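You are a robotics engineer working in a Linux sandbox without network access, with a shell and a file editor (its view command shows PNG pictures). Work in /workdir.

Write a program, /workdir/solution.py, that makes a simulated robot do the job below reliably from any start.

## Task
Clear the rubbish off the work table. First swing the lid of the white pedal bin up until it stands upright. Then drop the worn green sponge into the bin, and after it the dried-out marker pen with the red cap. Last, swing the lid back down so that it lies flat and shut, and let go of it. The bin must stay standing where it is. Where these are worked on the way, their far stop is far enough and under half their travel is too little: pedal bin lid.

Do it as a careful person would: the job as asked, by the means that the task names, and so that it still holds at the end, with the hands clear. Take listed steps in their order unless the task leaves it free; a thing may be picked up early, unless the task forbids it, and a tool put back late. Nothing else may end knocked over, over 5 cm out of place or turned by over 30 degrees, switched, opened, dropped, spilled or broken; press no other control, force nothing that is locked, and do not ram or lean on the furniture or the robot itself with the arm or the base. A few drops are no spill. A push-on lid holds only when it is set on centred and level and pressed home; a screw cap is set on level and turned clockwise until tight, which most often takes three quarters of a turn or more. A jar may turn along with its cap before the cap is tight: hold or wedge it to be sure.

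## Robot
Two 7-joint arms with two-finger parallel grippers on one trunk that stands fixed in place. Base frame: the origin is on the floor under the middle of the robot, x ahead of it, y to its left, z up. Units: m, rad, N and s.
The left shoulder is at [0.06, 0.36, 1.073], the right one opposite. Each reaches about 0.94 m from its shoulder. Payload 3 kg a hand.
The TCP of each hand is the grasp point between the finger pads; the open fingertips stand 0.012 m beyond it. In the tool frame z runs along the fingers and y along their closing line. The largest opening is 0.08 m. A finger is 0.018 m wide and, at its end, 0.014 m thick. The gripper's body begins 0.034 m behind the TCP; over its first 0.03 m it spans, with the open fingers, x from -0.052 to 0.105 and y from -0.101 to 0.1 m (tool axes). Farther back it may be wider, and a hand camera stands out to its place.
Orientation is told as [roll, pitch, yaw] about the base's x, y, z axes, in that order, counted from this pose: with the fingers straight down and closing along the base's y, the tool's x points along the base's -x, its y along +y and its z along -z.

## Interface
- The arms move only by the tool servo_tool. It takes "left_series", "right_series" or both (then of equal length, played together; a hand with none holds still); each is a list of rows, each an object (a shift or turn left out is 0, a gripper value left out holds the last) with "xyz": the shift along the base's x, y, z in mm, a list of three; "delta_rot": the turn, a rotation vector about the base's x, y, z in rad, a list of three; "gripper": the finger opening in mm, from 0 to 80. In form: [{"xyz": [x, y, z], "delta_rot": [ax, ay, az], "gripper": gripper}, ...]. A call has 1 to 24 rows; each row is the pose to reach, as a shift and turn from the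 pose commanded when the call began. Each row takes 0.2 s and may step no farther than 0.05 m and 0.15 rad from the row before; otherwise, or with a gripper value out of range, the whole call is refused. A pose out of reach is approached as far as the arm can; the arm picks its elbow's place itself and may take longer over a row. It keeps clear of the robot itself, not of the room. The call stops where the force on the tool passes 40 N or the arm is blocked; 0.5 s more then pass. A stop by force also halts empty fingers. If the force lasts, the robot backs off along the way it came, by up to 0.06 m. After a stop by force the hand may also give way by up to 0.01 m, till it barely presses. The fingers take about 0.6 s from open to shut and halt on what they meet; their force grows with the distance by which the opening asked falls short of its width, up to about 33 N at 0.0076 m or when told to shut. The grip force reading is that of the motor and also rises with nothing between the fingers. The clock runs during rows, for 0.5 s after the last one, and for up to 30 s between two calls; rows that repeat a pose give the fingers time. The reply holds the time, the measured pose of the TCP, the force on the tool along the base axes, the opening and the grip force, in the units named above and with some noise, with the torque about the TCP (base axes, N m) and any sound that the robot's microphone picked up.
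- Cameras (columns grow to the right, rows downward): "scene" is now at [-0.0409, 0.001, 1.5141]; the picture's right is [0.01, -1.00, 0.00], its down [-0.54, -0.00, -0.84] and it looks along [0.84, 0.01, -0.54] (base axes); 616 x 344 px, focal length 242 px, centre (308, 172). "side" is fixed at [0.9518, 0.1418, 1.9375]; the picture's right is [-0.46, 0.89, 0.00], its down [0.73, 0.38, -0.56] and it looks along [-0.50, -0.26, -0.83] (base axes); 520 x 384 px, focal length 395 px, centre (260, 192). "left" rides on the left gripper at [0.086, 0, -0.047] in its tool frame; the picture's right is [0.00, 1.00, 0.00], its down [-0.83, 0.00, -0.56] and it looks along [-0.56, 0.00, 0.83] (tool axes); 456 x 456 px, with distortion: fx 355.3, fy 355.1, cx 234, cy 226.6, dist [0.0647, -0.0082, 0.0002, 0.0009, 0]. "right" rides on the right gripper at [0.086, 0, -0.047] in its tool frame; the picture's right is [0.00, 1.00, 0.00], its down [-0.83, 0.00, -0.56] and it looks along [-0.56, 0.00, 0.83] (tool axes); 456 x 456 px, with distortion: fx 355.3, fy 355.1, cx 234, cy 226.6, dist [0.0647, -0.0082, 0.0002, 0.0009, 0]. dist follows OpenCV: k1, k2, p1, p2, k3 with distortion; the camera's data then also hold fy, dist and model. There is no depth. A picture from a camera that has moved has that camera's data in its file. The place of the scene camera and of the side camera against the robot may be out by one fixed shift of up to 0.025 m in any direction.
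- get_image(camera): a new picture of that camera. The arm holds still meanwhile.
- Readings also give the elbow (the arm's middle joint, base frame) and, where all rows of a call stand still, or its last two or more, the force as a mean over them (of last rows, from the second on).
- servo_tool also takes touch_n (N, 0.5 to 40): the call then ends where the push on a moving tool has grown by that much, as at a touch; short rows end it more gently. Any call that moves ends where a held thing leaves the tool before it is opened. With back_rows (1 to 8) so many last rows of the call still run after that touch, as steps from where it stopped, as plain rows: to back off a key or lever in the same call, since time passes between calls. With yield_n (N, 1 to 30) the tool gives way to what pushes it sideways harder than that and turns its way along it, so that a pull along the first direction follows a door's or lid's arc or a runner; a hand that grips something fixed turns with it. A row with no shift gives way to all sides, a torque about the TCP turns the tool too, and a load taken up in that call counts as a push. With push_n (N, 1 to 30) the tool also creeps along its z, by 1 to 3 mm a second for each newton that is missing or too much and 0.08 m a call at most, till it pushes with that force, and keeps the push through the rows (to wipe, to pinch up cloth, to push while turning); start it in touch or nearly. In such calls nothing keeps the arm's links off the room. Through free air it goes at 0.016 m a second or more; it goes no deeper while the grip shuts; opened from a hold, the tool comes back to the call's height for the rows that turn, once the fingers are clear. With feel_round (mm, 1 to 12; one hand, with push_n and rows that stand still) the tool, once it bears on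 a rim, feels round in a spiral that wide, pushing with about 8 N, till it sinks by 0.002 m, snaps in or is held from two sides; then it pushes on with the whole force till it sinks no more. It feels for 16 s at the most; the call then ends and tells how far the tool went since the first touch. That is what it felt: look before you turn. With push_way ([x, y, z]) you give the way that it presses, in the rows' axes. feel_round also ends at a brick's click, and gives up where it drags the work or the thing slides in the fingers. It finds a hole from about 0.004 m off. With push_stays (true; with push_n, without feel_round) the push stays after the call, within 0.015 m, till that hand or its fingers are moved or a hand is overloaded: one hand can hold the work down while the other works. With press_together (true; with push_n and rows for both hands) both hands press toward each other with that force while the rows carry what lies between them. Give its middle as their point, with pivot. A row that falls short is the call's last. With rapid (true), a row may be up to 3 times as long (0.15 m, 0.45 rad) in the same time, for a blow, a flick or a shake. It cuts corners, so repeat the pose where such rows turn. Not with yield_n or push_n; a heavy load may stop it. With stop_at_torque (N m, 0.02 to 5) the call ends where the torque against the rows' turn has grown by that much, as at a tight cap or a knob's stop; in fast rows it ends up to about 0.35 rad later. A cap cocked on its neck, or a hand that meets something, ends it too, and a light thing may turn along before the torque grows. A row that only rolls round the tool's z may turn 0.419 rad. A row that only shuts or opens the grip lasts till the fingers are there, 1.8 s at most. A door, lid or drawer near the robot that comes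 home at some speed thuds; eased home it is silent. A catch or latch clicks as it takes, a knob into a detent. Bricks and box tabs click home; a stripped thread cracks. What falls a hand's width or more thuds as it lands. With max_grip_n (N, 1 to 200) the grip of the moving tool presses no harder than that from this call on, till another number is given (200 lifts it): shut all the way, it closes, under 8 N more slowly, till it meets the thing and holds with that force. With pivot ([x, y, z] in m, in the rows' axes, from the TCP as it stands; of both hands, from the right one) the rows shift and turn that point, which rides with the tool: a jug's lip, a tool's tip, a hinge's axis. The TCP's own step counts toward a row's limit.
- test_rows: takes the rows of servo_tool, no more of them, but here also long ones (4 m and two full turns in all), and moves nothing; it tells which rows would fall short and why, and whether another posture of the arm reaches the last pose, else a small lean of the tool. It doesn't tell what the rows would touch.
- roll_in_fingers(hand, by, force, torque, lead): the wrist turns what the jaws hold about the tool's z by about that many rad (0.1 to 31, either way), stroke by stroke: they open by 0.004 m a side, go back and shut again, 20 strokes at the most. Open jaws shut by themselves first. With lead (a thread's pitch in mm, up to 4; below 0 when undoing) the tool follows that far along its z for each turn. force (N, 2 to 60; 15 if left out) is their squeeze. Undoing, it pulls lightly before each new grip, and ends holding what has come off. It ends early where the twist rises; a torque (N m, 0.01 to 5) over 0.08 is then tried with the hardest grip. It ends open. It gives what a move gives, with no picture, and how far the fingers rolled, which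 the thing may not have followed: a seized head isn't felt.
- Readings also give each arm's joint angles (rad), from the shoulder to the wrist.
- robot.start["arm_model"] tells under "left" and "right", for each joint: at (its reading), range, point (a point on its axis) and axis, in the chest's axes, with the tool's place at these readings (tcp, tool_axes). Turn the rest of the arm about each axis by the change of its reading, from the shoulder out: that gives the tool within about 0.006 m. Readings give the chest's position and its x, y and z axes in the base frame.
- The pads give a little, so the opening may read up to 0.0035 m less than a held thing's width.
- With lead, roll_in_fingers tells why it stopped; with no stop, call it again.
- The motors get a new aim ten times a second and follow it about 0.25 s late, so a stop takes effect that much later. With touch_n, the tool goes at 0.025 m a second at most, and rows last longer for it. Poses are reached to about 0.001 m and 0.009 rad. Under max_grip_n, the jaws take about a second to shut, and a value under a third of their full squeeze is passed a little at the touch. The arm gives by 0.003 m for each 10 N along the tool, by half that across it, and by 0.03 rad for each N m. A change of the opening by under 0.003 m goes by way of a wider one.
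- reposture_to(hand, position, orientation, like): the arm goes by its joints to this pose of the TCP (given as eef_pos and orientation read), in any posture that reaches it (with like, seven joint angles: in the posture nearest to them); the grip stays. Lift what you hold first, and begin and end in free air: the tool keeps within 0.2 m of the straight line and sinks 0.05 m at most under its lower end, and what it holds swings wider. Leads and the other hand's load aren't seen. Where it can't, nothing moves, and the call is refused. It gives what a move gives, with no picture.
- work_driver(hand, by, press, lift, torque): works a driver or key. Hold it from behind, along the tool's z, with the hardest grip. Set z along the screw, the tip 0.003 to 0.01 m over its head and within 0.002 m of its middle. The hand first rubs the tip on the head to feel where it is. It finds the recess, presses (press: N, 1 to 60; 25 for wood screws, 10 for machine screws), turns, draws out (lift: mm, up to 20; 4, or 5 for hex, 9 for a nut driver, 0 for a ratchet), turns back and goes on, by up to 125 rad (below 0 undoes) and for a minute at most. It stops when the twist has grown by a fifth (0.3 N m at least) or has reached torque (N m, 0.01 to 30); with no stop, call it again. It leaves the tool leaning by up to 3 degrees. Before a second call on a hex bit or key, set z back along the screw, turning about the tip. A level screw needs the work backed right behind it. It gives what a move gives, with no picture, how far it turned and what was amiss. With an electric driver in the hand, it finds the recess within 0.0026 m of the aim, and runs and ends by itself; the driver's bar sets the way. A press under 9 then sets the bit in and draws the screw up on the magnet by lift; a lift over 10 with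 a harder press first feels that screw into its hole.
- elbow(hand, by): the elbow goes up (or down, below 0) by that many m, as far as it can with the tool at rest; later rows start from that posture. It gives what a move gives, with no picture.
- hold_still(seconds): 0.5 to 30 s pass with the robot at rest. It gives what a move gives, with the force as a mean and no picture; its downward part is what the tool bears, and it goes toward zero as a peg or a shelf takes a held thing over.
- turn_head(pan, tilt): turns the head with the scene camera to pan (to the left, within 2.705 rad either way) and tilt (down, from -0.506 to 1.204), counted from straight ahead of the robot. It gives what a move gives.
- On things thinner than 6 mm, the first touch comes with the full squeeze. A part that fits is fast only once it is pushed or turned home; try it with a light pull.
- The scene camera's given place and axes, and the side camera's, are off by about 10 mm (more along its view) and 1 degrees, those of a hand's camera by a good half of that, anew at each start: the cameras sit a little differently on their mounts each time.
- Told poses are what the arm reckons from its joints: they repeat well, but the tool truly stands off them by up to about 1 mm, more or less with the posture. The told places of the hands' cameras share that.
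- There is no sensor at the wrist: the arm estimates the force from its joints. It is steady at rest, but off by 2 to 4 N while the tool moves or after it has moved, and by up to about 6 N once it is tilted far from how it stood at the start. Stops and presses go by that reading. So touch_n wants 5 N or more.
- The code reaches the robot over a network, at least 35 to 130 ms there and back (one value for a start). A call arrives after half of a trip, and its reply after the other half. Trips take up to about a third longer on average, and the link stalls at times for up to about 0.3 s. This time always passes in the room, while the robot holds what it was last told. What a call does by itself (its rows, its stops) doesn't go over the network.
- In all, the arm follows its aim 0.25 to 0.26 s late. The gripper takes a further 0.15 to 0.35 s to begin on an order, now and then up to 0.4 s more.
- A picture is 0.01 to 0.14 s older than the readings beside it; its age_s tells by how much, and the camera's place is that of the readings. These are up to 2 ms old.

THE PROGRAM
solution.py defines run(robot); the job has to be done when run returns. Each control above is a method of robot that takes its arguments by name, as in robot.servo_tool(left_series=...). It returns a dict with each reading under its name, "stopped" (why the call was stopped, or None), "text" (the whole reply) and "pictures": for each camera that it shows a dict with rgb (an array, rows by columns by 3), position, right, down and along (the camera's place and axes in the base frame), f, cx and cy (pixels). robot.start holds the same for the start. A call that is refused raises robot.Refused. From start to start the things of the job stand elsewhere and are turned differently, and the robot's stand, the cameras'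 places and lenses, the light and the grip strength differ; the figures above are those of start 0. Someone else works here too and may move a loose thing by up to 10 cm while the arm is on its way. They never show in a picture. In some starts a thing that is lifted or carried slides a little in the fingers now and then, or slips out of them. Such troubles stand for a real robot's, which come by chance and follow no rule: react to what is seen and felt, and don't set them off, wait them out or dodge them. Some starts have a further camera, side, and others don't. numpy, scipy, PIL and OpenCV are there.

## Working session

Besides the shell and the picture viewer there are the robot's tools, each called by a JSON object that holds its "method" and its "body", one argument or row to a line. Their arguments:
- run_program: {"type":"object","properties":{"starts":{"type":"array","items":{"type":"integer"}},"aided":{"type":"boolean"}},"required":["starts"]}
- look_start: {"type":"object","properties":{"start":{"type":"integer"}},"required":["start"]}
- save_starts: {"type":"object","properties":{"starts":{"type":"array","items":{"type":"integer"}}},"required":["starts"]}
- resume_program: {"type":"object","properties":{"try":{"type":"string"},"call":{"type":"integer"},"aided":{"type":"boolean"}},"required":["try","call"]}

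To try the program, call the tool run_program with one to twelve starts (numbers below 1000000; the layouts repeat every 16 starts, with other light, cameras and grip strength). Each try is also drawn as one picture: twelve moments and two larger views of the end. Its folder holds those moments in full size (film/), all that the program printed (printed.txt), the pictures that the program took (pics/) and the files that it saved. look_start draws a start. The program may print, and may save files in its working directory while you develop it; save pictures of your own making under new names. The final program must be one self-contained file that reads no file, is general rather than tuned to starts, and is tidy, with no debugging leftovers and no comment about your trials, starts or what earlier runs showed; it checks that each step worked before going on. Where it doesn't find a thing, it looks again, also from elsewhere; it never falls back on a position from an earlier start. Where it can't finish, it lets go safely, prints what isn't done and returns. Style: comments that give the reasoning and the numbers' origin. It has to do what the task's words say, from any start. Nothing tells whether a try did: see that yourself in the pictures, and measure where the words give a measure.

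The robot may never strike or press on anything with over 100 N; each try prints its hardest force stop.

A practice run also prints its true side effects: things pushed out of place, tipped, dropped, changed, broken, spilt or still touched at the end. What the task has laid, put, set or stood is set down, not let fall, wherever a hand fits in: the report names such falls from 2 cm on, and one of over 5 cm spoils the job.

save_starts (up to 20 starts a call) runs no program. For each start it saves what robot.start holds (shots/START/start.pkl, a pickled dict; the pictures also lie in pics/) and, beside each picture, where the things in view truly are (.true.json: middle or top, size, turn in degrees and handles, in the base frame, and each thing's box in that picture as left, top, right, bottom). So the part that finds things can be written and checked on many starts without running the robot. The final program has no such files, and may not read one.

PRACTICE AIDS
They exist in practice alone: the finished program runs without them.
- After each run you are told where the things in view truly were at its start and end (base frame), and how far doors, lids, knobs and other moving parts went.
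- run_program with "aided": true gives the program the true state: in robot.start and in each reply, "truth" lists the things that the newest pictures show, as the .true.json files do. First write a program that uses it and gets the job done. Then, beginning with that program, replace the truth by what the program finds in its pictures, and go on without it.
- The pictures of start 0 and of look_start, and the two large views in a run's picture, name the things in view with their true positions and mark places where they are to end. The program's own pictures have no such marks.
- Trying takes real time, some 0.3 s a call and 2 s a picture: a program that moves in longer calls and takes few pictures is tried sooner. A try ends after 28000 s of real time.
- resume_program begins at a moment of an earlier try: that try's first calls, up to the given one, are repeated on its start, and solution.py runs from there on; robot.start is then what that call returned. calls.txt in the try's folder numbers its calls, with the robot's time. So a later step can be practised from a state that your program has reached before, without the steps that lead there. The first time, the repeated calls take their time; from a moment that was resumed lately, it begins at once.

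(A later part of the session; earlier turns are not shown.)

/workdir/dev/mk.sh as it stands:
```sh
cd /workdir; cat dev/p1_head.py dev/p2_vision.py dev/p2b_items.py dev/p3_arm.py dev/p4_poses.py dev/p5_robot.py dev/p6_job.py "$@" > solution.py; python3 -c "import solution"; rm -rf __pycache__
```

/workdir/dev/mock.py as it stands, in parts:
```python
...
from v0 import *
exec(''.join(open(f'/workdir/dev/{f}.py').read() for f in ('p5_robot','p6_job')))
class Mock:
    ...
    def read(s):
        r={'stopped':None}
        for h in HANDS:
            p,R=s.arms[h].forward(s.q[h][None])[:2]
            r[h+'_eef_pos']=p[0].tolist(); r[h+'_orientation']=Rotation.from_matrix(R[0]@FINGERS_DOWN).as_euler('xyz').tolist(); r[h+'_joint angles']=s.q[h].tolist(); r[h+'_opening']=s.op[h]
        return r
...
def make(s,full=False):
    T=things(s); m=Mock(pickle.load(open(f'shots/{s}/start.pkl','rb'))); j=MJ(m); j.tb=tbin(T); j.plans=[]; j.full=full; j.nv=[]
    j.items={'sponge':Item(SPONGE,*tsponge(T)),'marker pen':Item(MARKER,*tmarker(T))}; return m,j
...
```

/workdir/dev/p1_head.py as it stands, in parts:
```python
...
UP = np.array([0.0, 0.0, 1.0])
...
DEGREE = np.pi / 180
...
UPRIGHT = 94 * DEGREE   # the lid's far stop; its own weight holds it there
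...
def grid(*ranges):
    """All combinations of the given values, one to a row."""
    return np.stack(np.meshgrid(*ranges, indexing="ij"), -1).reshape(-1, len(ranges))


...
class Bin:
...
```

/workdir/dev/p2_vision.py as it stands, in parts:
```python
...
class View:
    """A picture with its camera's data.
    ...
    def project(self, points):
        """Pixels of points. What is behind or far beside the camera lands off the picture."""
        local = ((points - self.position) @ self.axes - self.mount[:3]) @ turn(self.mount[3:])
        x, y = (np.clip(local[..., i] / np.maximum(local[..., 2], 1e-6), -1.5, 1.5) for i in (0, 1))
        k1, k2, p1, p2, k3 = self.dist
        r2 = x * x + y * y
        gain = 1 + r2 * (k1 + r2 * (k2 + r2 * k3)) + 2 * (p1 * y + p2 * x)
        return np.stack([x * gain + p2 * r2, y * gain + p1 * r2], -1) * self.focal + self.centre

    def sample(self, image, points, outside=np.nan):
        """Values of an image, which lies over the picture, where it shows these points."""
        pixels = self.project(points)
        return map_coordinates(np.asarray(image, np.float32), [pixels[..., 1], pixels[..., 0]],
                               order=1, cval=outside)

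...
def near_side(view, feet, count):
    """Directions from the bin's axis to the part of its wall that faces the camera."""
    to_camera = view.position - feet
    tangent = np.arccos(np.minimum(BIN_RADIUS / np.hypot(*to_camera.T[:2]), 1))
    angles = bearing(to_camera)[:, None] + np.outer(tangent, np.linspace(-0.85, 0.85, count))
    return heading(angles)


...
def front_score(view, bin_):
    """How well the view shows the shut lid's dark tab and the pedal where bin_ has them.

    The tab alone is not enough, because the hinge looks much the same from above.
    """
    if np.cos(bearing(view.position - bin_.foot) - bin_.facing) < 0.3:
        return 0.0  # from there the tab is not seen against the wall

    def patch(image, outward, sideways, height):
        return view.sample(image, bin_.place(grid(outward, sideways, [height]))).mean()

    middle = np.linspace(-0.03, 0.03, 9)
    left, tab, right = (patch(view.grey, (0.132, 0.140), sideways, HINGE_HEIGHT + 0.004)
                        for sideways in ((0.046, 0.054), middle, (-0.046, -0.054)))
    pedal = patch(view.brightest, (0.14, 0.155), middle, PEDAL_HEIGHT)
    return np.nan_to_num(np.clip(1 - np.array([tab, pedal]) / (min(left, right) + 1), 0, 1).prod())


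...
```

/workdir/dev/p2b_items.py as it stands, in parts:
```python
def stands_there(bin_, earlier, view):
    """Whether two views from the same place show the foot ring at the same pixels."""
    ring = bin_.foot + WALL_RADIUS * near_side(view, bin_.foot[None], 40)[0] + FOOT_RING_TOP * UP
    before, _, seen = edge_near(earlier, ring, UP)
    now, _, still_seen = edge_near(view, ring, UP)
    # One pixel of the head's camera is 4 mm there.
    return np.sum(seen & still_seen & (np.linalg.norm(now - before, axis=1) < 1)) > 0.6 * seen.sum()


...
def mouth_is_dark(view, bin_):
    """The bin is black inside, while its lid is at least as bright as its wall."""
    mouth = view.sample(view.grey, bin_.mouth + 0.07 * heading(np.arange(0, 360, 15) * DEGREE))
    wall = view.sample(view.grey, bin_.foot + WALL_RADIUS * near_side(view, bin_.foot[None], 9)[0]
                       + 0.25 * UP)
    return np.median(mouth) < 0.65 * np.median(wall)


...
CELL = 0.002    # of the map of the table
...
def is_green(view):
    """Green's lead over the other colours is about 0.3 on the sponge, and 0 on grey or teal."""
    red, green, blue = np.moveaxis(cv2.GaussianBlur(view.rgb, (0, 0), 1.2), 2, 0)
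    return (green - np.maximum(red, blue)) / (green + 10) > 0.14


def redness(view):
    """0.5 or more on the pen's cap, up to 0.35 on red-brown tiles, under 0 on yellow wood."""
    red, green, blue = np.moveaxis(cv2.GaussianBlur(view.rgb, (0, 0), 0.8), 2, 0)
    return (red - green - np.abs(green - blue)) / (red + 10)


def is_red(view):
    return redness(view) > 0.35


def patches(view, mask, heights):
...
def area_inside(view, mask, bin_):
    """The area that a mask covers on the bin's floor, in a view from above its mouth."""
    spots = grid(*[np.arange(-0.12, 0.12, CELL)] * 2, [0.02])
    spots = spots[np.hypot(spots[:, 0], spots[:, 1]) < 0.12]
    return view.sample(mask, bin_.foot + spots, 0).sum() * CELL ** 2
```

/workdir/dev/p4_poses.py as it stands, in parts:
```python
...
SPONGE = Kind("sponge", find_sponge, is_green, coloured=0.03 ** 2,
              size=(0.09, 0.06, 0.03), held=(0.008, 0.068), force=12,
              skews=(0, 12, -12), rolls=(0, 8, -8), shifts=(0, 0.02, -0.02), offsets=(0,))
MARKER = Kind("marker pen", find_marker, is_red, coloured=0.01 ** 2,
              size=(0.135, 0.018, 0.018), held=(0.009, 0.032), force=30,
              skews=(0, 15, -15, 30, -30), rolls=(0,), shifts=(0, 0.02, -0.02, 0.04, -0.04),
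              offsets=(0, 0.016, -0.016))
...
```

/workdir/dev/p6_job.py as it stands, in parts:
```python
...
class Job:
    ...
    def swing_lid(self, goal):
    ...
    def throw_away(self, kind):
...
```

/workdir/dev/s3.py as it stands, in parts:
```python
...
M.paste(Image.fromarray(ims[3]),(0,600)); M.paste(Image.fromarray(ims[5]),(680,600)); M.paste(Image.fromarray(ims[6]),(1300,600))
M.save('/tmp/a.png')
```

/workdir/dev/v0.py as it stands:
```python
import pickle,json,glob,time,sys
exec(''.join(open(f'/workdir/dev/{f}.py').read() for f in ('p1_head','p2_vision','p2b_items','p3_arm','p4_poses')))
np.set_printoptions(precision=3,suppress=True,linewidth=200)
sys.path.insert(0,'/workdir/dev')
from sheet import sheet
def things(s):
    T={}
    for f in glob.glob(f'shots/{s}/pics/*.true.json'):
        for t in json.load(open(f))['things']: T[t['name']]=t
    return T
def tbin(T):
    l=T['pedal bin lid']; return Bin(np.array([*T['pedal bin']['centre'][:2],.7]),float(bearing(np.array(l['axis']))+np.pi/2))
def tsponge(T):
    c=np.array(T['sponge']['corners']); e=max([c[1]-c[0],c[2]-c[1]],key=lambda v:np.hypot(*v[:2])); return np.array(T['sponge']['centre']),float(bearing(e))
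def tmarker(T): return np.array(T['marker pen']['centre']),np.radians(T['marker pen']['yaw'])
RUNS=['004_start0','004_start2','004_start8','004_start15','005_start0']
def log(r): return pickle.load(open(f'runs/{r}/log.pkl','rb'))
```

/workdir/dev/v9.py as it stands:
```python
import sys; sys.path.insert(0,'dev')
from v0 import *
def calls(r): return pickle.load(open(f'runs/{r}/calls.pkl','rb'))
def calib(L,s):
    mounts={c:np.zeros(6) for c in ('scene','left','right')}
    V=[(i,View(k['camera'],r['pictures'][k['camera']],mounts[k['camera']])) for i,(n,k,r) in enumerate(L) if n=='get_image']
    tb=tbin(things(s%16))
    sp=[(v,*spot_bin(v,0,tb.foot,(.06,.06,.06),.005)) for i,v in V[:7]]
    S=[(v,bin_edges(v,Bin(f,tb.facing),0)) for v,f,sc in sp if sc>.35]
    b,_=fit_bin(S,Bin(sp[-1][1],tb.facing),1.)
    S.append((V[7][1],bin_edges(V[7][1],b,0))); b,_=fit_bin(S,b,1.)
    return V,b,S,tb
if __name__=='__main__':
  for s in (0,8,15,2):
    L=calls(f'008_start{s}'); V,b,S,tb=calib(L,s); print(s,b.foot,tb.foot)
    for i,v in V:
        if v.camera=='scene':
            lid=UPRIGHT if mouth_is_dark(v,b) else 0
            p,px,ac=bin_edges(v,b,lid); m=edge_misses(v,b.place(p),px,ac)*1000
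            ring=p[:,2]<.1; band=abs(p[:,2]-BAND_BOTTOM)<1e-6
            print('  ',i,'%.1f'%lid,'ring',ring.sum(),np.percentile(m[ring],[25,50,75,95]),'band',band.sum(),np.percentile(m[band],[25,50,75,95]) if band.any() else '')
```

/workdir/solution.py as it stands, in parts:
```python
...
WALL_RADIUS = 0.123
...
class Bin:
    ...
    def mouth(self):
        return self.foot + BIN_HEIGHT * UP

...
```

```bash
cd /workdir && cat > dev/wide.py <<'E'
import sys; sys.path.insert(0,'dev')
from mock import *
def one(k):
    r=np.random.default_rng(k)
    m,j=make(k%16)
    z=r.uniform(.68,.76); j.tb=Bin(np.array([r.uniform(.55,.70),r.uniform(-.15,.15),z]),np.pi+r.uniform(-25,25)*DEGREE)
    for nm,sg,h in (('sponge',-1,.016),('marker pen',1,.009)):
        it=j.items[nm]
        it.centre=np.array([r.uniform(.5,.7),j.tb.foot[1]+sg*r.uniform(.21,.42),z+h]); it.yaw=r.uniform(-3.14,3.14)
    try:
        j.swing_lid(UPRIGHT); j.throw_away(SPONGE); j.throw_away(MARKER); j.swing_lid(0.)
    except Trouble as e: j.plans.append('!!! '+str(e))
    return '%2d %s %.0f %s'%(k,j.tb.foot.round(2),np.degrees(j.tb.facing),' '.join(j.plans))
if __name__=='__main__':
    for s in range(16):
        T=things(s); b=tbin(T); print(s,b.foot[:2],round(np.degrees(b.facing)),tsponge(T)[0][:2],tmarker(T)[0][:2])
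    from multiprocessing import Pool
    with Pool() as P:
        for o in P.imap(one,range(48)): print(o,flush=True)
E
OMP_NUM_THREADS=1 OPENBLAS_NUM_THREADS=1 python3 dev/wide.py
```

```text
0 [ 0.6  -0.05] 180 [ 0.545 -0.48 ] [0.595 0.188]
1 [0.6 0. ] 180 [ 0.559 -0.299] [0.584 0.28 ]
2 [0.6  0.05] 180 [ 0.678 -0.162] [0.615 0.352]
3 [ 0.6  -0.05] 180 [ 0.586 -0.383] [0.526 0.246]
4 [ 0.569 -0.086] 182 [ 0.689 -0.362] [0.509 0.155]
5 [ 0.6  -0.05] 180 [ 0.59  -0.393] [0.642 0.143]
6 [ 0.65 -0.05] 180 [ 0.692 -0.263] [0.757 0.217]
7 [ 0.6 -0.1] 180 [ 0.528 -0.365] [0.558 0.131]
8 [ 0.577 -0.108] 96 [ 0.662 -0.557] [0.658 0.106]
9 [0.6 0. ] 180 [ 0.621 -0.466] [0.696 0.293]
10 [0.65 0.  ] 180 [ 0.656 -0.199] [0.685 0.219]
11 [0.6 0. ] 180 [ 0.637 -0.248] [0.524 0.214]
12 [0.65 0.  ] 180 [ 0.605 -0.266] [0.675 0.256]
13 [ 0.55 -0.1 ] 180 [ 0.458 -0.505] [0.558 0.151]
14 [ 0.55 -0.05] 180 [ 0.464 -0.422] [0.471 0.232]
15 [ 0.571 -0.113] 265 [ 0.581 -0.465] [0.584 0.22 ]
 0 [ 0.59 -0.14  0.73] 156 sw:r0.8 re:r0.4 ca:r1.7/1.40 re:l0.4 ca:l0.9/1.19 sw:r0.9
 1 [ 0.69 -0.11  0.72] 202 sw:r1.9 re:r0.5 ca:r0.7/1.18 re:l0.3 ca:l1.0/1.18 sw:r2.3
 2 [0.59 0.09 0.7 ] 160 sw:r1.6 re:r0.5 ca:r1.2/1.18 re:l0.5 ca:l0.5/1.16 sw:r2.0
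 3 [0.59 0.09 0.69] 184 sw:r1.0 re:r0.4 ca:r0.6/1.14 re:l0.4 ca:l0.5/1.15 sw:r1.1
 4 [0.63 0.14 0.76] 159 sw:l2.0 re:r0.6 ca:r1.5/1.21 se:r1.8 re:l0.3 ca:l0.5/1.22 sw:l1.8
 5 [0.67 0.   0.74] 169 sw:r3.5 re:r0.4 ca:r1.0/1.20 re:l0.3 ca:l0.9/1.21 sw:r3.6
 6 [ 0.6  -0.04  0.72] 174 sw:r0.9 re:r0.5 ca:r1.1/1.21 re:l0.4 ca:l0.5/1.19 sw:r1.0
 7 [0.68 0.08 0.73] 166 sw:l1.9 re:r0.3 ca:r1.2/1.19 re:l0.3 ca:l0.5/1.19 sw:l1.9
 8 [ 0.7  -0.05  0.71] 194 sw:l3.2 re:r0.4 ca:r0.6/1.16 re:l0.4 ca:l0.9/1.17 sw:l3.4
 9 [0.59 0.03 0.75] 194 sw:l0.9 re:r0.4 ca:r0.7/1.21 re:l2.2 ca:l1.4/1.42 sw:l1.0
10 [0.58 0.1  0.76] 162 sw:l1.6 re:r0.6 ca:r1.3/1.25 re:l0.4 ca:l0.5/1.22 sw:r3.0
11 [0.62 0.03 0.69] 156 sw:r0.9 re:r0.4 ca:r0.7/1.15 re:l0.4 ca:l0.6/1.15 sw:r1.0
12 [ 0.69 -0.09  0.7 ] 164 sw:r0.9 re:r0.5 ca:r0.7/1.16 re:l0.5 ca:l0.9/1.16 sw:r1.0
13 [0.68 0.09 0.75] 168 sw:l1.4 re:r0.4 ca:r1.1/1.21 re:l0.3 ca:l0.5/1.21 sw:l1.7
14 [0.6  0.06 0.75] 198 sw:l0.9 re:r0.6 ca:r0.7/1.20 re:l0.4 ca:l1.4/1.41 sw:l1.0
15 [ 0.67 -0.05  0.74] 157 sw:r1.8 re:r0.5 ca:r0.9/1.19 re:l0.3 ca:l0.9/1.20 sw:r2.0
16 [ 0.61 -0.12  0.73] 172 sw:r1.1 re:r1.2 ca:r1.9/1.22 re:l0.7 ca:l0.8/1.19 sw:r1.1
17 [0.57 0.02 0.75] 173 sw:r1.0 re:r0.4 ca:r0.6/1.20 re:l0.3 ca:l0.5/1.21 sw:r1.0
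18 [ 0.66 -0.07  0.71] 159 sw:r0.9 re:r0.5 ca:r1.6/1.38 re:l0.4 ca:l0.9/1.17 sw:r1.0
19 [ 0.69 -0.07  0.71] 158 sw:r1.4 re:r0.5 ca:r0.7/1.17 re:l0.4 ca:l0.9/1.18 sw:r1.5
20 [ 0.62 -0.11  0.7 ] 181 sw:r1.2 re:r0.6 ca:r0.6/1.16 re:l0.4 ca:l0.9/1.17 sw:r1.7
21 [0.64 0.06 0.74] 159 sw:l1.4 re:r0.4 ca:r1.3/1.20 re:l0.4 ca:l0.6/1.21 sw:l1.7
22 [ 0.58 -0.12  0.71] 188 sw:r1.9 re:r0.5 ca:r0.7/1.17 re:l0.8 ca:l2.1/1.41 sw:r2.5 go:r1.5
23 [ 0.65 -0.11  0.74] 161 sw:r0.9 re:r0.5 ca:r0.9/1.19 re:l0.3 ca:l1.0/1.20 sw:r1.0
24 [0.61 0.02 0.71] 180 sw:r0.9 re:r0.4 ca:r0.6/1.16 re:l0.5 ca:l0.6/1.17 sw:l1.0
25 [ 0.55 -0.09  0.69] 173 sw:l1.3 re:r0.9 ca:r0.9/1.15 re:l0.7 ca:l0.8/1.16 sw:l1.1
26 [ 0.59 -0.13  0.72] 191 sw:r2.7 re:r0.4 ca:r0.6/1.18 re:l0.6 ca:l0.7/1.18 sw:l3.0
27 [ 0.6  -0.11  0.74] 171 sw:r1.1 re:r0.3 ca:r1.1/1.22 re:l0.4 ca:l0.9/1.20 sw:r1.1
28 [0.68 0.08 0.75] 157 sw:l2.0 re:r0.4 ca:r1.2/1.20 se:r1.9 re:l0.5 ca:l0.5/1.21 sw:l2.1
29 [0.63 0.01 0.68] 168 sw:r0.9 re:r1.1 ca:r0.8/1.15 re:l0.6 ca:l0.6/1.15 sw:r1.0
30 [ 0.61 -0.12  0.7 ] 185 sw:r1.3 re:r0.5 ca:r0.7/1.15 re:l0.4 ca:l0.9/1.16 sw:r2.2 go:r1.7
31 [0.56 0.05 0.75] 179 sw:r0.9 re:r2.2 ca:r2.4/1.43 re:l0.5 ca:l0.6/1.22 sw:r1.1
32 [ 0.64 -0.04  0.69] 171 sw:r0.9 re:r0.4 ca:r0.7/1.15 re:l0.4 ca:l0.5/1.16 sw:r1.0
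33 [0.64 0.12 0.72] 168 sw:l1.6 re:r0.6 ca:r1.4/1.17 re:l0.8 ca:l0.5/1.18 sw:l2.5
34 [ 0.68 -0.08  0.68] 188 sw:r1.7 re:r0.4 ca:r0.7/1.14 re:l0.4 ca:l0.9/1.14 sw:r2.0
35 [0.62 0.13 0.71] 202 sw:l0.8 re:r2.0 ca:r1.0/1.17 re:l0.4 ca:l1.5/1.38 sw:l0.9
36 [0.61 0.12 0.69] 175 sw:l1.3 re:r0.4 ca:r0.6/1.15 re:l0.7 ca:l1.0/1.16 sw:l2.2 go:l1.7
37 [ 0.65 -0.13  0.74] 190 sw:r1.9 re:r0.3 ca:r0.6/1.19 re:l0.4 ca:l0.9/1.20 se:l1.5 go:l1.7 sw:r1.9
38 [0.59 0.07 0.72] 187 sw:l1.0 re:r1.0 ca:r2.1/1.20 re:l0.3 ca:l0.5/1.18 sw:l0.9
39 [ 0.63 -0.11  0.72] 170 sw:r0.9 re:r0.5 ca:r0.7/1.18 re:l0.5 ca:l1.0/1.18 sw:r0.9
40 [0.65 0.13 0.74] 158 sw:l1.7 re:r0.3 ca:r1.2/1.19 se:r2.3 re:l0.5 ca:l0.6/1.20 sw:l1.9
41 [ 0.67 -0.11  0.76] 196 sw:r1.4 re:r0.3 ca:r0.6/1.21 re:l0.4 ca:l0.9/1.22 se:l1.6 go:l1.5 sw:r1.5
42 [0.62 0.11 0.74] 190 sw:l0.9 re:r0.5 ca:r1.1/1.20 re:l1.7 ca:l0.7/1.21 sw:l0.9
43 [ 0.56 -0.14  0.73] 197 sw:l3.0 re:r0.8 ca:r1.0/1.20 re:l0.4 ca:l1.0/1.20 sw:l3.0
44 [ 0.59 -0.03  0.69] 203 sw:l0.9 re:r0.5 ca:r0.6/1.15 re:l0.4 ca:l1.4/1.36 sw:l1.0
45 [0.63 0.08 0.73] 196 sw:l0.9 re:r0.5 ca:r0.8/1.18 re:l0.5 ca:l1.1/1.19 sw:l1.0
46 [ 0.56 -0.07  0.75] 186 sw:l1.0 re:r1.6 ca:r2.0/1.28 re:l0.6 ca:l1.1/1.24 sw:l1.3
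47 [ 0.66 -0.01  0.74] 160 sw:r3.0 re:r0.5 ca:r1.2/1.23 re:l0.5 ca:l0.6/1.20 sw:r3.0
```

```bash
cd /workdir && sed -e 's/z=r.uniform(.68,.76)/z=.7/; s/r.uniform(.55,.70),r.uniform(-.15,.15)/r.uniform(.55,.62),r.uniform(-.13,.13)/; s/r.uniform(-25,25)/r.choice([-1,1])*r.uniform(30,100)/; /for s in range(16)/,+1d' dev/wide.py > dev/wide2.py && OMP_NUM_THREADS=1 OPENBLAS_NUM_THREADS=1 python3 dev/wide2.py | cut -c1-150
```

```text
 0 [ 0.59 -0.06  0.7 ] 149 sw:r0.8 re:r0.4 ca:r1.7/1.37 re:l0.4 ca:l0.5/1.16 sw:r0.8
 1 [0.59 0.12 0.7 ] 84 sw:l0.7 re:r0.6 ca:r2.3/1.44 go:r2.0 re:l0.4 ca:l0.6/1.16 sw:l0.8
 2 [ 0.57 -0.05  0.7 ] 144 sw:r0.8 re:r0.5 ca:r1.7/1.37 re:l0.6 ca:l0.6/1.17 sw:r0.8
 3 [ 0.56 -0.07  0.7 ] 109 sw:l0.8 re:r0.3 ca:r1.7/1.37 re:l0.4 ca:l0.7/1.16 sw:r0.7
 4 [0.62 0.   0.7 ] 216 sw:l0.9 re:r0.5 ca:r0.8/1.16 re:l0.3 ca:l1.5/1.37 sw:l0.9
 5 [0.61 0.08 0.7 ] 130 sw:l1.0 re:r0.4 ca:r1.9/1.39 re:r2.7 ca:r0.9/1.23 sw:l1.0
 6 [ 0.59 -0.04  0.7 ] 236 sw:r1.0 re:r0.5 ca:r0.6/1.16 re:l0.4 ca:l1.5/1.37 sw:r1.0
 7 [0.59 0.1  0.7 ] 226 sw:l0.8 re:r0.3 ca:r0.6/1.16 re:l0.4 ca:l1.5/1.37 sw:l0.8
 8 [0.57 0.13 0.7 ] 95 sw:l0.7 re:r0.4 ca:r3.2/1.40 re:l3.6 ca:l1.8/1.24 sw:l0.8
 9 [ 0.61 -0.06  0.7 ] 96 sw:l0.8 re:r0.5 ca:r2.0/1.41 re:l3.0 ca:l1.5/1.17 sw:l0.9
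10 [ 0.62 -0.08  0.7 ] 220 sw:r2.0 re:r0.6 ca:r0.7/1.16 re:l0.4 ca:l1.9/1.39 sw:r1.6
11 [ 0.56 -0.    0.7 ] 212 sw:l0.9 re:r0.4 ca:r0.7/1.16 re:l0.4 ca:l1.5/1.37 sw:l0.8
12 [0.57 0.12 0.7 ] 137 sw:l2.0 re:r0.5 ca:r2.1/1.39 re:l0.4 ca:l0.5/1.16 sw:l2.0 go:l1.5
13 [0.61 0.09 0.7 ] 132 sw:l1.1 re:r0.4 ca:r2.7/1.16 re:l0.3 ca:l0.5/1.16 sw:l1.0
14 [ 0.61 -0.04  0.7 ] 90 sw:l0.8 re:r0.6 ca:r2.4/1.41 re:l0.4 ca:l0.6/1.16 sw:l0.9
15 [0.6  0.08 0.7 ] 147 sw:r2.2 re:r0.6 ca:r1.9/1.37 re:l0.3 ca:l0.5/1.16 sw:r2.5
16 [ 0.59 -0.02  0.7 ] 234 sw:r1.0 re:r1.2 ca:r1.0/1.17 re:l1.2 ca:l2.9/1.40 go:l1.5 sw:l0.9
17 [ 0.61 -0.09  0.7 ] 124 sw:r1.3 re:r0.4 ca:r1.6/1.37 re:l0.3 ca:l0.6/1.16 sw:r0.7
18 [0.58 0.06 0.7 ] 216 sw:l0.8 re:r0.5 ca:r0.6/1.16 re:l0.4 ca:l1.5/1.37 sw:l0.8
19 [0.58 0.11 0.7 ] 146 sw:l2.5 re:r0.6 ca:r2.1/1.42 re:l0.7 ca:l0.5/1.16 sw:l2.1
20 [ 0.57 -0.01  0.7 ] 247 sw:r0.7 re:r2.6 ca:r1.4/1.18 re:l0.4 ca:l1.9/1.39 sw:r0.8
21 [0.6  0.03 0.7 ] 144 sw:r0.9 re:r0.4 ca:r1.6/1.37 re:l0.5 ca:l0.7/1.16 sw:r0.9
22 [ 0.58 -0.08  0.7 ] 256 sw:r0.7 re:r0.5 ca:r0.9/1.16 re:l1.1 ca:l3.0/1.41 sw:r0.8
23 [0.6  0.04 0.7 ] 142 sw:r1.0 re:r0.5 ca:r1.7/1.37 go:r1.5 re:l0.3 ca:l0.5/1.16 sw:r0.9
24 [ 0.57 -0.02  0.7 ] 245 sw:r0.8 re:r0.4 ca:r0.7/1.16 re:l0.5 ca:l1.5/1.37 sw:r0.8
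25 [ 0.56 -0.13  0.7 ] 124 sw:r1.0 re:r0.8 ca:r1.7/1.37 re:l0.7 ca:l0.6/1.16 go:l1.5 sw:r0.7
26 [ 0.58 -0.07  0.7 ] 100 sw:l0.8 re:r0.8 ca:r2.5/1.39 re:l0.5 ca:l0.7/1.16 sw:l0.9
27 [ 0.6  -0.05  0.7 ] 233 sw:r1.0 re:r0.3 ca:r0.7/1.16 re:l0.4 ca:l1.5/1.37 go:l1.6 sw:r1.0
28 [0.61 0.1  0.7 ] 212 sw:l0.8 re:r0.5 ca:r0.7/1.16 re:l0.5 ca:l1.6/1.37 sw:l0.8
29 [0.55 0.   0.7 ] 131 sw:r1.0 re:r1.5 ca:r2.8/1.39 re:l1.3 ca:l1.3/1.18 sw:r0.8
30 [ 0.57 -0.02  0.7 ] 109 sw:l0.7 re:r0.5 ca:r2.0/1.41 re:l0.5 ca:l0.6/1.17 sw:l0.8
31 [ 0.61 -0.11  0.7 ] 243 sw:r0.7 re:r3.8 ca:r0.9/1.17 re:l0.5 ca:l2.7/1.16 sw:r0.8
32 [0.56 0.02 0.7 ] 127 sw:r1.2 re:r0.4 ca:r1.6/1.37 go:r1.5 re:l0.4 ca:l0.5/1.16 sw:r0.8
33 [0.58 0.02 0.7 ] 228 sw:l1.0 re:r0.6 ca:r0.6/1.16 re:l0.8 ca:l2.1/1.38 sw:l0.8
34 [0.55 0.1  0.7 ] 104 sw:l0.7 re:r0.4 ca:r2.3/1.44 go:r1.7 re:l0.4 ca:l0.5/1.16 sw:l0.8
35 [ 0.57 -0.01  0.7 ] 276 sw:r0.7 re:l3.5 ca:l1.0/1.18 go:l1.9 re:l0.4 ca:l2.5/1.41 sw:r0.8
36 [ 0.56 -0.03  0.7 ] 122 sw:l1.0 re:r0.5 ca:r2.0/1.37 re:l0.5 ca:l0.7/1.16 sw:r0.7
37 [0.6  0.04 0.7 ] 101 sw:l0.7 re:r0.3 ca:r2.1/1.39 go:r1.5 re:l1.5 ca:l0.5/1.17 sw:l0.8
38 [ 0.58 -0.07  0.7 ] 106 sw:l0.8 re:r1.5 ca:r2.4/1.40 re:l0.6 ca:l0.6/1.17 sw:l0.9
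39 [0.59 0.01 0.7 ] 231 sw:l1.1 re:r0.5 ca:r0.6/1.16 re:l0.5 ca:l1.5/1.37 sw:l0.8
40 [0.6  0.05 0.7 ] 146 sw:r1.2 re:r0.3 ca:r1.6/1.37 re:l0.5 ca:l0.7/1.16 sw:r1.1
41 [0.62 0.07 0.7 ] 268 sw:r1.3 re:r0.8 ca:r0.9/1.16 re:l0.9 ca:l2.2/1.46 sw:r1.5
42 [ 0.6  -0.02  0.7 ] 101 sw:l0.8 re:r0.5 ca:r1.9/1.37 re:l2.4 ca:l0.9/1.16 sw:l0.9
43 [ 0.6  -0.12  0.7 ] 269 sw:r0.7 re:r1.0 ca:r0.9/1.16 re:l0.4 ca:l2.2/1.41 go:l1.7 sw:r0.8
44 [ 0.56 -0.06  0.7 ] 278 sw:r0.7 re:r0.5 ca:r0.6/1.16 re:l0.4 ca:l2.4/1.41 go:l2.1 sw:r0.8
45 [0.59 0.01 0.7 ] 267 sw:r0.8 re:r0.5 ca:r1.0/1.16 re:l0.6 ca:l2.1/1.43 sw:r0.8
46 [ 0.61 -0.11  0.7 ] 254 sw:r0.7 re:r2.1 ca:r1.1/1.17 re:l0.6 ca:l2.1/1.42 sw:r0.8
47 [0.6  0.07 0.7 ] 143 sw:l1.7 re:r0.6 ca:r1.9/1.37 re:l0.5 ca:l0.6/1.16 sw:r1.9
```

```bash
cd /workdir && cat > dev/w2.py <<'E'
import sys; sys.path.insert(0,'dev')
from v9 import *
ims=[]
for r in sorted(glob.glob('runs/*/calls.pkl')):
    r=r.split('/')[1]
    if r[:3] not in ('008','009','012','019'): continue
    s=int(r.split('start')[1]); L=calls(r); b=tbin(things(s%16)); P=[]
    for i,(n,k,x) in enumerate(L):
        if n=='get_image' and k['camera']!='scene':
            v=View(k['camera'],x['pictures'][k['camera']],np.zeros(6))
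            if np.linalg.norm(v.position-b.mouth-.15*UP)<.07: P.append((i,v))
    print(r,[(i,'%.5f %.5f'%(area_inside(v,is_green(v),b),area_inside(v,is_red(v),b))) for i,v in P])
    v=P[-1][1]; c=v.project(b.foot+.02*UP).astype(int); im=v.rgb[max(c[1]-130,0):c[1]+130,max(c[0]-130,0):c[0]+130].astype(np.uint8).copy()
    im=cv2.resize(im,(260,260)); cv2.putText(im,r,(3,12),0,.4,(255,255,0)); ims.append(im)
while len(ims)%5: ims.append(ims[0]*0)
cv2.imwrite('/tmp/a.png',np.vstack([np.hstack(ims[i:i+5]) for i in range(0,len(ims),5)])[...,::-1])
E
python3 dev/w2.py
```

```text
008_start0 [(78, '0.00732 0.00000'), (99, '0.00713 0.00000'), (123, '0.00707 0.00092')]
008_start15 [(76, '0.00692 0.00000'), (98, '0.00684 0.00078')]
008_start2 [(112, '0.00391 0.00000'), (166, '0.00730 0.00098')]
008_start8 [(77, '0.00719 0.00000'), (98, '0.00742 0.00103')]
009_start1 [(79, '0.00719 0.00000'), (112, '0.00708 0.00091')]
009_start3 [(78, '0.00668 0.00000'), (100, '0.00694 0.00089')]
009_start4 [(82, '0.00675 0.00000'), (118, '0.00731 0.00104')]
009_start5 [(78, '0.00763 0.00000'), (103, '0.00720 0.00000'), (124, '0.00719 0.00102')]
009_start6 [(79, '0.00708 0.00000'), (105, '0.00433 0.00125')]
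009_start7 [(78, '0.00763 0.00000'), (100, '0.00606 0.00096')]
012_start10 [(79, '0.00492 0.00000'), (102, '0.00462 0.00019')]
012_start11 [(80, '0.00707 0.00000'), (104, '0.00684 0.00002')]
012_start12 [(80, '0.00681 0.00000'), (103, '0.00535 0.00056')]
012_start13 [(79, '0.00697 0.00000'), (102, '0.00681 0.00082')]
012_start14 [(79, '0.00705 0.00000'), (106, '0.00727 0.00082')]
012_start9 [(80, '0.00687 0.00000'), (107, '0.00538 0.00089')]
019_start16 [(79, '0.00673 0.00000'), (104, '0.00756 0.00000'), (126, '0.00747 0.00066')]
019_start23 [(79, '0.00702 0.00000'), (106, '0.00664 0.00093')]
019_start26 [(80, '0.00712 0.00000'), (108, '0.00638 0.00106')]
019_start28 [(80, '0.00690 0.00000'), (103, '0.00659 0.00103')]
```

View /tmp/a.png

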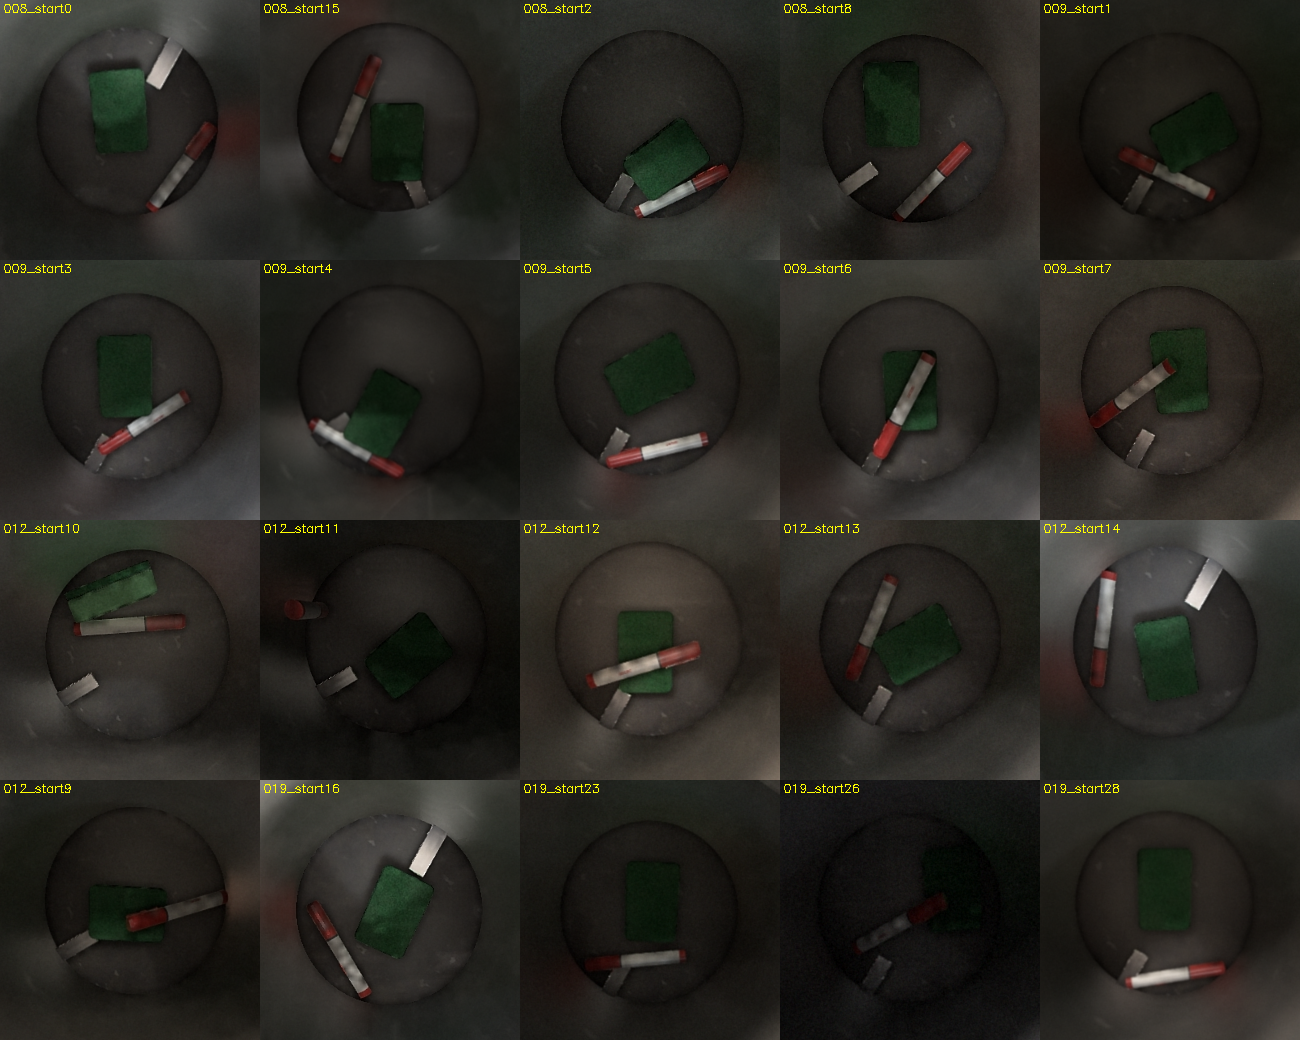

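```bash
cd /workdir && cat > dev/w3.py <<'E'
import sys; sys.path.insert(0,'dev')
from v9 import *
def ai(view,mask,bin_,h):
    spots = grid(*[np.arange(-0.12, 0.12, CELL)] * 2, [h])
    spots = spots[np.hypot(spots[:, 0], spots[:, 1]) < 0.12]
    return view.sample(mask, bin_.foot + spots, 0).sum() * CELL ** 2*1e6
for r in sorted(glob.glob('runs/*/calls.pkl')):
    r=r.split('/')[1]
    if r[:3] not in ('008','009','012','019'): continue
    s=int(r.split('start')[1]); L=calls(r); b=tbin(things(s%16)); P=[]
    for i,(n,k,x) in enumerate(L):
        if n=='get_image' and k['camera']!='scene':
            v=View(k['camera'],x['pictures'][k['camera']],np.zeros(6))
            if np.linalg.norm(v.position-b.mouth-.15*UP)<.07: P.append((i,v))
    print(r,' | '.join(' '.join('%4.0f'%ai(v,redness(v)>t,b,.16) for t in (.15,.2,.25,.3,.35))+' g%4.0f'%ai(v,is_green(v),b,.16) for i,v in (P[0],P[-1])))
E
python3 dev/w3.py
```

```text
008_start0    0    0    0    0    0 g3647 | 2509 2060 1529  970  456 g3530
008_start15    0    0    0    0    0 g3431 |  785  535  495  439  384 g3423
008_start2    0    0    0    0    0 g1935 |  839  681  633  572  494 g3607
008_start8    0    0    0    0    0 g6292 |  764  703  655  596  542 g4996
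009_start1    0    0    0    0    0 g3674 |  663  593  557  499  447 g3518
009_start3    0    0    0    0    0 g3310 |  636  593  541  490  440 g3458
009_start4    8    0    0    0    0 g3369 |  808  677  630  585  534 g3649
009_start5    0    0    0    0    0 g3793 | 1209  714  632  582  510 g3583
009_start6    0    0    0    0    0 g3512 |  806  773  727  680  618 g2155
009_start7    0    0    0    0    0 g3799 | 2425 1824 1304  752  490 g3022
012_start10    0    0    0    0    0 g5010 |  516  464  364  177   96 g3779
012_start11    0    0    0    0    0 g3505 |  382  285  248  230  208 g3389
012_start12    0    0    0    0    0 g3406 |  777  706  634  496  277 g2674
012_start13    0    0    0    0    0 g3454 | 1262  644  507  451  402 g3378
012_start14    0    0    0    0    0 g3531 | 2243 1557  694  468  429 g3619
012_start9   34    5    0    0    0 g3410 |  621  579  544  498  466 g2670
019_start16   43    0    0    0    0 g3349 | 1620 1097  600  471  367 g3723
019_start23    0    0    0    0    0 g3486 | 1480  923  594  510  459 g3299
019_start26    0    0    0    0    0 g8355 |  736  655  610  561  526 g4355
019_start28    0    0    0    0    0 g3434 | 1322  944  679  576  528 g3280
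```

```bash
cd /workdir && cat > dev/w4.py <<'E'
import sys; sys.path.insert(0,'dev')
from v9 import *
ims=[]
for r in ('019_start26','008_start8','012_start10','012_start11'):
    s=int(r.split('start')[1]); L=calls(r); b=tbin(things(s%16)); P=[]
    for i,(n,k,x) in enumerate(L):
        if n=='get_image' and k['camera']!='scene':
            v=View(k['camera'],x['pictures'][k['camera']],np.zeros(6))
            if np.linalg.norm(v.position-b.mouth-.15*UP)<.07: P.append((i,v))
    v=P[0][1]; ims.append(np.vstack([np.clip(v.rgb*2,0,255),np.repeat(is_green(v)[...,None]*255.,3,2)]))
cv2.imwrite('/tmp/a.png',cv2.resize(np.hstack(ims),None,fx=.65,fy=.65)[...,::-1].astype(np.uint8))
E
python3 dev/w4.py
```

```text
(no output)
```

View /tmp/a.png

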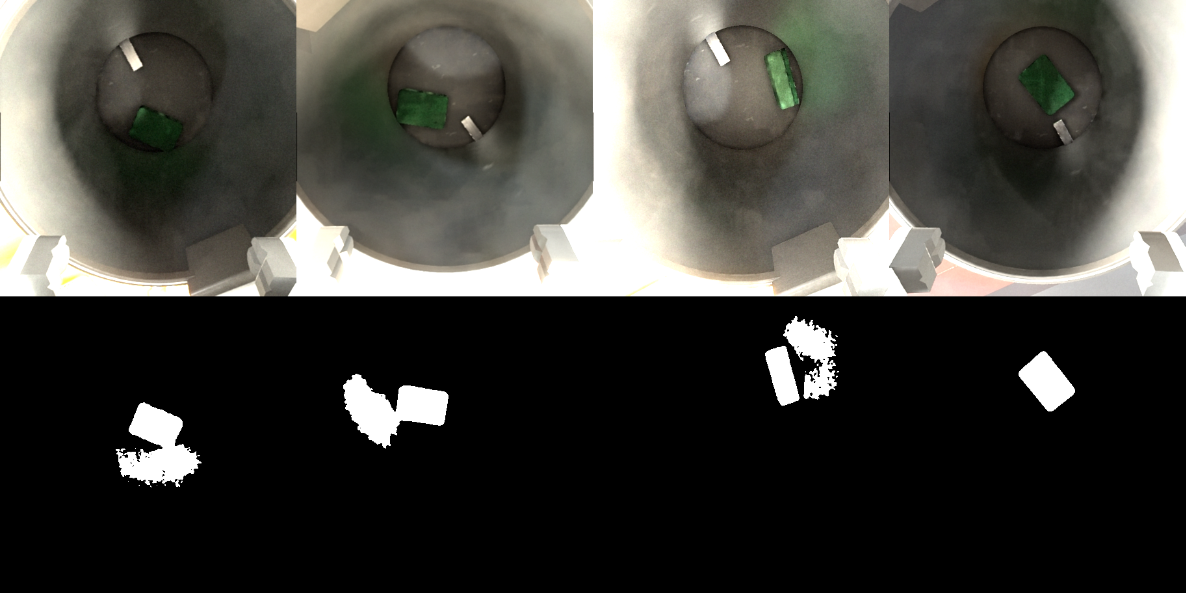

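```bash
cd /workdir && python3 - <<'E'
def sub(p,a,b):
    s=open(p).read(); assert s.count(a)==1,(p,a,s.count(a)); open(p,'w').write(s.replace(a,b))
sub('dev/p2b_items.py','''def is_red(view):
    return redness(view) > 0.35
''','''def is_red(view):
    """A low limit for the dim inside of the bin, where nothing but the pen has any red."""
    return redness(view) > 0.25
''')
sub('dev/p2b_items.py','''    """The area that a mask covers on the bin's floor, in a view from above its mouth."""
    spots = grid(*[np.arange(-0.12, 0.12, CELL)] * 2, [0.02])
''','''    """The area that a mask covers inside the bin, in a view from above its mouth.

    It is taken 0.16 m up, so that a pen which leans upright against the wall counts too.
    """
    spots = grid(*[np.arange(-0.12, 0.12, CELL)] * 2, [0.16])
''')
sub('dev/p2_vision.py','''        x, y = (np.clip(local[..., i] / np.maximum(local[..., 2], 1e-6), -1.5, 1.5) for i in (0, 1))
''','''        depth = np.maximum(local[..., 2], 1e-6)
        x, y = (np.clip(local[..., i] / depth, -1.5, 1.5) for i in (0, 1))
''')
sub('dev/p2_vision.py','''    # One pixel of the head's camera is 4 mm there.
    return np.sum(seen & still_seen & (np.linalg.norm(now - before, axis=1) < 1)) > 0.6 * seen.sum()
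''','''    unmoved = np.linalg.norm(now - before, axis=1) < 1  # a pixel of the head's camera is 4 mm
    return np.sum(seen & still_seen & unmoved) > 0.6 * seen.sum()
''')
sub('dev/p2_vision.py','''    return np.nan_to_num(np.clip(1 - np.array([tab, pedal]) / (min(left, right) + 1), 0, 1).prod())
''','''    contrasts = 1 - np.array([tab, pedal]) / (min(left, right) + 1)
    return np.nan_to_num(np.clip(contrasts, 0, 1).prod())
''')
sub('dev/p2_vision.py','''    wall = view.sample(view.grey, bin_.foot + WALL_RADIUS * near_side(view, bin_.foot[None], 9)[0]
                       + 0.25 * UP)
    return''','''    outward = near_side(view, bin_.foot[None], 9)[0]
    wall = view.sample(view.grey, bin_.foot + WALL_RADIUS * outward + 0.25 * UP)
    return''')
import re
for f in ('p2_vision','p2b_items','p3_arm','p4_poses','p5_robot','p6_job'):
    p=f'dev/{f}.py'; s=open(p).read(); open(p,'w').write('\n\n'+s.strip('\n')+'\n')
E
sh dev/mk.sh; awk 'length>99{print FILENAME": "FNR": "length}' solution.py; python3 -m pyflakes solution.py; python3 -m pycodestyle --max-line-length=100 solution.py; wc -l solution.py
python3 - <<'E'
import re,ast
s=open('/workdir/solution.py').read()
t=ast.parse(s); names=set()
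for n in ast.walk(t):
    if isinstance(n,(ast.FunctionDef,ast.ClassDef)): names.add(n.name)
    if isinstance(n,ast.Name) and isinstance(n.ctx,ast.Store): names.add(n.id)
    if isinstance(n,ast.Attribute) and isinstance(n.ctx,ast.Store): names.add(n.attr)
    if isinstance(n,ast.alias): names.add(n.asname or n.name)
print([n for n in names if len(re.findall(r'\b'+n+r'\b',s))<2])
E
```

```text
solution.py: 322: 100
1210 solution.py
[]Traceback (most recent call last):
  File "<stdin>", line 21, in <module>
  File "<stdin>", line 2, in sub
AssertionError: ('dev/p2_vision.py', "    # One pixel of the head's camera is 4 mm there.\n    return np.sum(seen & still_seen & (np.linalg.norm(now - before, axis=1) < 1)) > 0.6 * seen.sum()\n", 0)
python3.13: No module named pyflakes
python3.13: No module named pycodestyle
```

```bash
cd /workdir && cat > dev/ed.py <<'E'
import glob
PARTS=[f'/workdir/dev/{f}.py' for f in ('p1_head','p2_vision','p2b_items','p3_arm','p4_poses','p5_robot','p6_job')]
def sub(a,b):
    hits=[p for p in PARTS if a in open(p).read()]
    assert len(hits)==1 and open(hits[0]).read().count(a)==1,(a,hits)
    s=open(hits[0]).read(); open(hits[0],'w').write(s.replace(a,b))
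E
python3 - <<'E'
import sys; sys.path.insert(0,'/workdir/dev')
from ed import *
sub('''    # One pixel of the head's camera is 4 mm there.
    return np.sum(seen & still_seen & (np.linalg.norm(now - before, axis=1) < 1)) > 0.6 * seen.sum()
''','''    unmoved = np.linalg.norm(now - before, axis=1) < 1  # a pixel of the head's camera is 4 mm
    return np.sum(seen & still_seen & unmoved) > 0.6 * seen.sum()
''')
sub('''    return np.nan_to_num(np.clip(1 - np.array([tab, pedal]) / (min(left, right) + 1), 0, 1).prod())
''','''    contrasts = 1 - np.array([tab, pedal]) / (min(left, right) + 1)
    return np.nan_to_num(np.clip(contrasts, 0, 1).prod())
''')
sub('''    wall = view.sample(view.grey, bin_.foot + WALL_RADIUS * near_side(view, bin_.foot[None], 9)[0]
                       + 0.25 * UP)
    return''','''    outward = near_side(view, bin_.foot[None], 9)[0]
    wall = view.sample(view.grey, bin_.foot + WALL_RADIUS * outward + 0.25 * UP)
    return''')
for p in PARTS[1:]:
    s=open(p).read(); open(p,'w').write('\n\n'+s.strip('\n')+'\n')
E
cd /workdir; sh dev/mk.sh; awk 'length>99{print FILENAME": "FNR": "length}' solution.py; grep -n -B3 -A2 '^# ------' solution.py | cat -s | head -70; sed -n 290,345p solution.py
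```

```text
48-    """A step did not work as planned."""
49-
50-
51:# ---------------------------------------------------------------------------- geometry
52-
53-def unit(vector):
--
129-
130-
131-
132:# ---------------------------------------------------------------------------- seeing the bin
133-
134-# Points on the lower front edge of the shut lid's tab, short of its rounded corners.
--
338-    return np.median(mouth) < 0.65 * np.median(wall)
339-
340-
341:# ---------------------------------------------------------------------------- seeing the rubbish
342-
343-CELL = 0.002    # of the map of the table
--
444-    return view.sample(mask, bin_.foot + spots, 0).sum() * CELL ** 2
445-
446-
447:# ---------------------------------------------------------------------------- arm model
448-
449-IMPOSSIBLE = 100    # the cost from which a route must not be taken
--
667-    return best
668-
669-
670:# ---------------------------------------------------------------------------- poses
671-
672-@dataclass
--
818-            for yaw in np.arange(-150, 181, 30) * DEGREE]
819-
820-
821:# ---------------------------------------------------------------------------- moving
822-
823-class Driver:
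--
889-            self.glide(hand, [pose])
890-
891-
892:# ---------------------------------------------------------------------------- the job
893-
894-# The resting posture of either arm: elbow up and fingers down, some 0.28 m ahead of the
    along with the bin, and stay set.
    """
    mounts = {view.camera: view.mount for view, _ in sightings}
    # The data sheet's errors of the mounts: 10 mm and 1 degree, and half of that on a hand.
    spreads = np.array([np.repeat([0.010, DEGREE], 3) / (2 if camera in HANDS else 1)
                        for camera in mounts])

    def misses(values):
        for mount, value in zip(mounts.values(), values[4:].reshape(-1, 6)):
            mount[:] = value
        bin_ = Bin(values[:3], values[3])
        return np.concatenate([np.sum((view.project(bin_.place(points)) - pixels) * across, 1)
                               for view, (points, pixels, across) in sightings])

    def residuals(values, cap):
        # The arctangent caps what a wrong edge can pull. One point counts as sure to 4 px
        # only, since the 60 or so of a view share the arm's error of up to 1 mm.
        return np.concatenate([cap * np.arctan(misses(values) / cap) / 4,
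                               (values[2:4] - [guess.foot[2], guess.facing]) / [height_error, 0.1],
                               values[4:] / spreads.ravel()])

    values = np.concatenate([guess.foot, [guess.facing], *mounts.values()])
    for cap in (30, 6, 2):
        values = least_squares(residuals, values, args=(cap,), x_scale=0.01, max_nfev=30).x
    return Bin(values[:3], values[3]), np.mean(np.abs(misses(values)) < 3)


def stands_there(bin_, earlier, view):
    """Whether two views from the same place show the foot ring at the same pixels."""
    ring = bin_.foot + WALL_RADIUS * near_side(view, bin_.foot[None], 40)[0] + FOOT_RING_TOP * UP
    before, _, seen = edge_near(earlier, ring, UP)
    now, _, still_seen = edge_near(view, ring, UP)
    unmoved = np.linalg.norm(now - before, axis=1) < 1  # a pixel of the head's camera is 4 mm
    return np.sum(seen & still_seen & unmoved) > 0.6 * seen.sum()


def lies_flat(view, bin_):
    """Whether a close view shows the tab within 6 mm, or 1.3 degrees, of its shut place."""
    points = bin_.place(TAB_EDGE)
    pixels, across, seen = edge_near(view, points, -UP)
    return np.mean(seen & (edge_misses(view, points, pixels, across) < 0.006)) > 0.5


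def mouth_is_dark(view, bin_):
    """The bin is black inside, while its lid is at least as bright as its wall."""
    mouth = view.sample(view.grey, bin_.mouth + 0.07 * heading(np.arange(0, 360, 15) * DEGREE))
    outward = near_side(view, bin_.foot[None], 9)[0]
    wall = view.sample(view.grey, bin_.foot + WALL_RADIUS * outward + 0.25 * UP)
    return np.median(mouth) < 0.65 * np.median(wall)


# ---------------------------------------------------------------------------- seeing the rubbish

CELL = 0.002    # of the map of the table
MAP_X, MAP_Y = np.arange(0.25, 0.95, CELL), np.arange(-0.95, 0.95, CELL)   # all that is in reach
```

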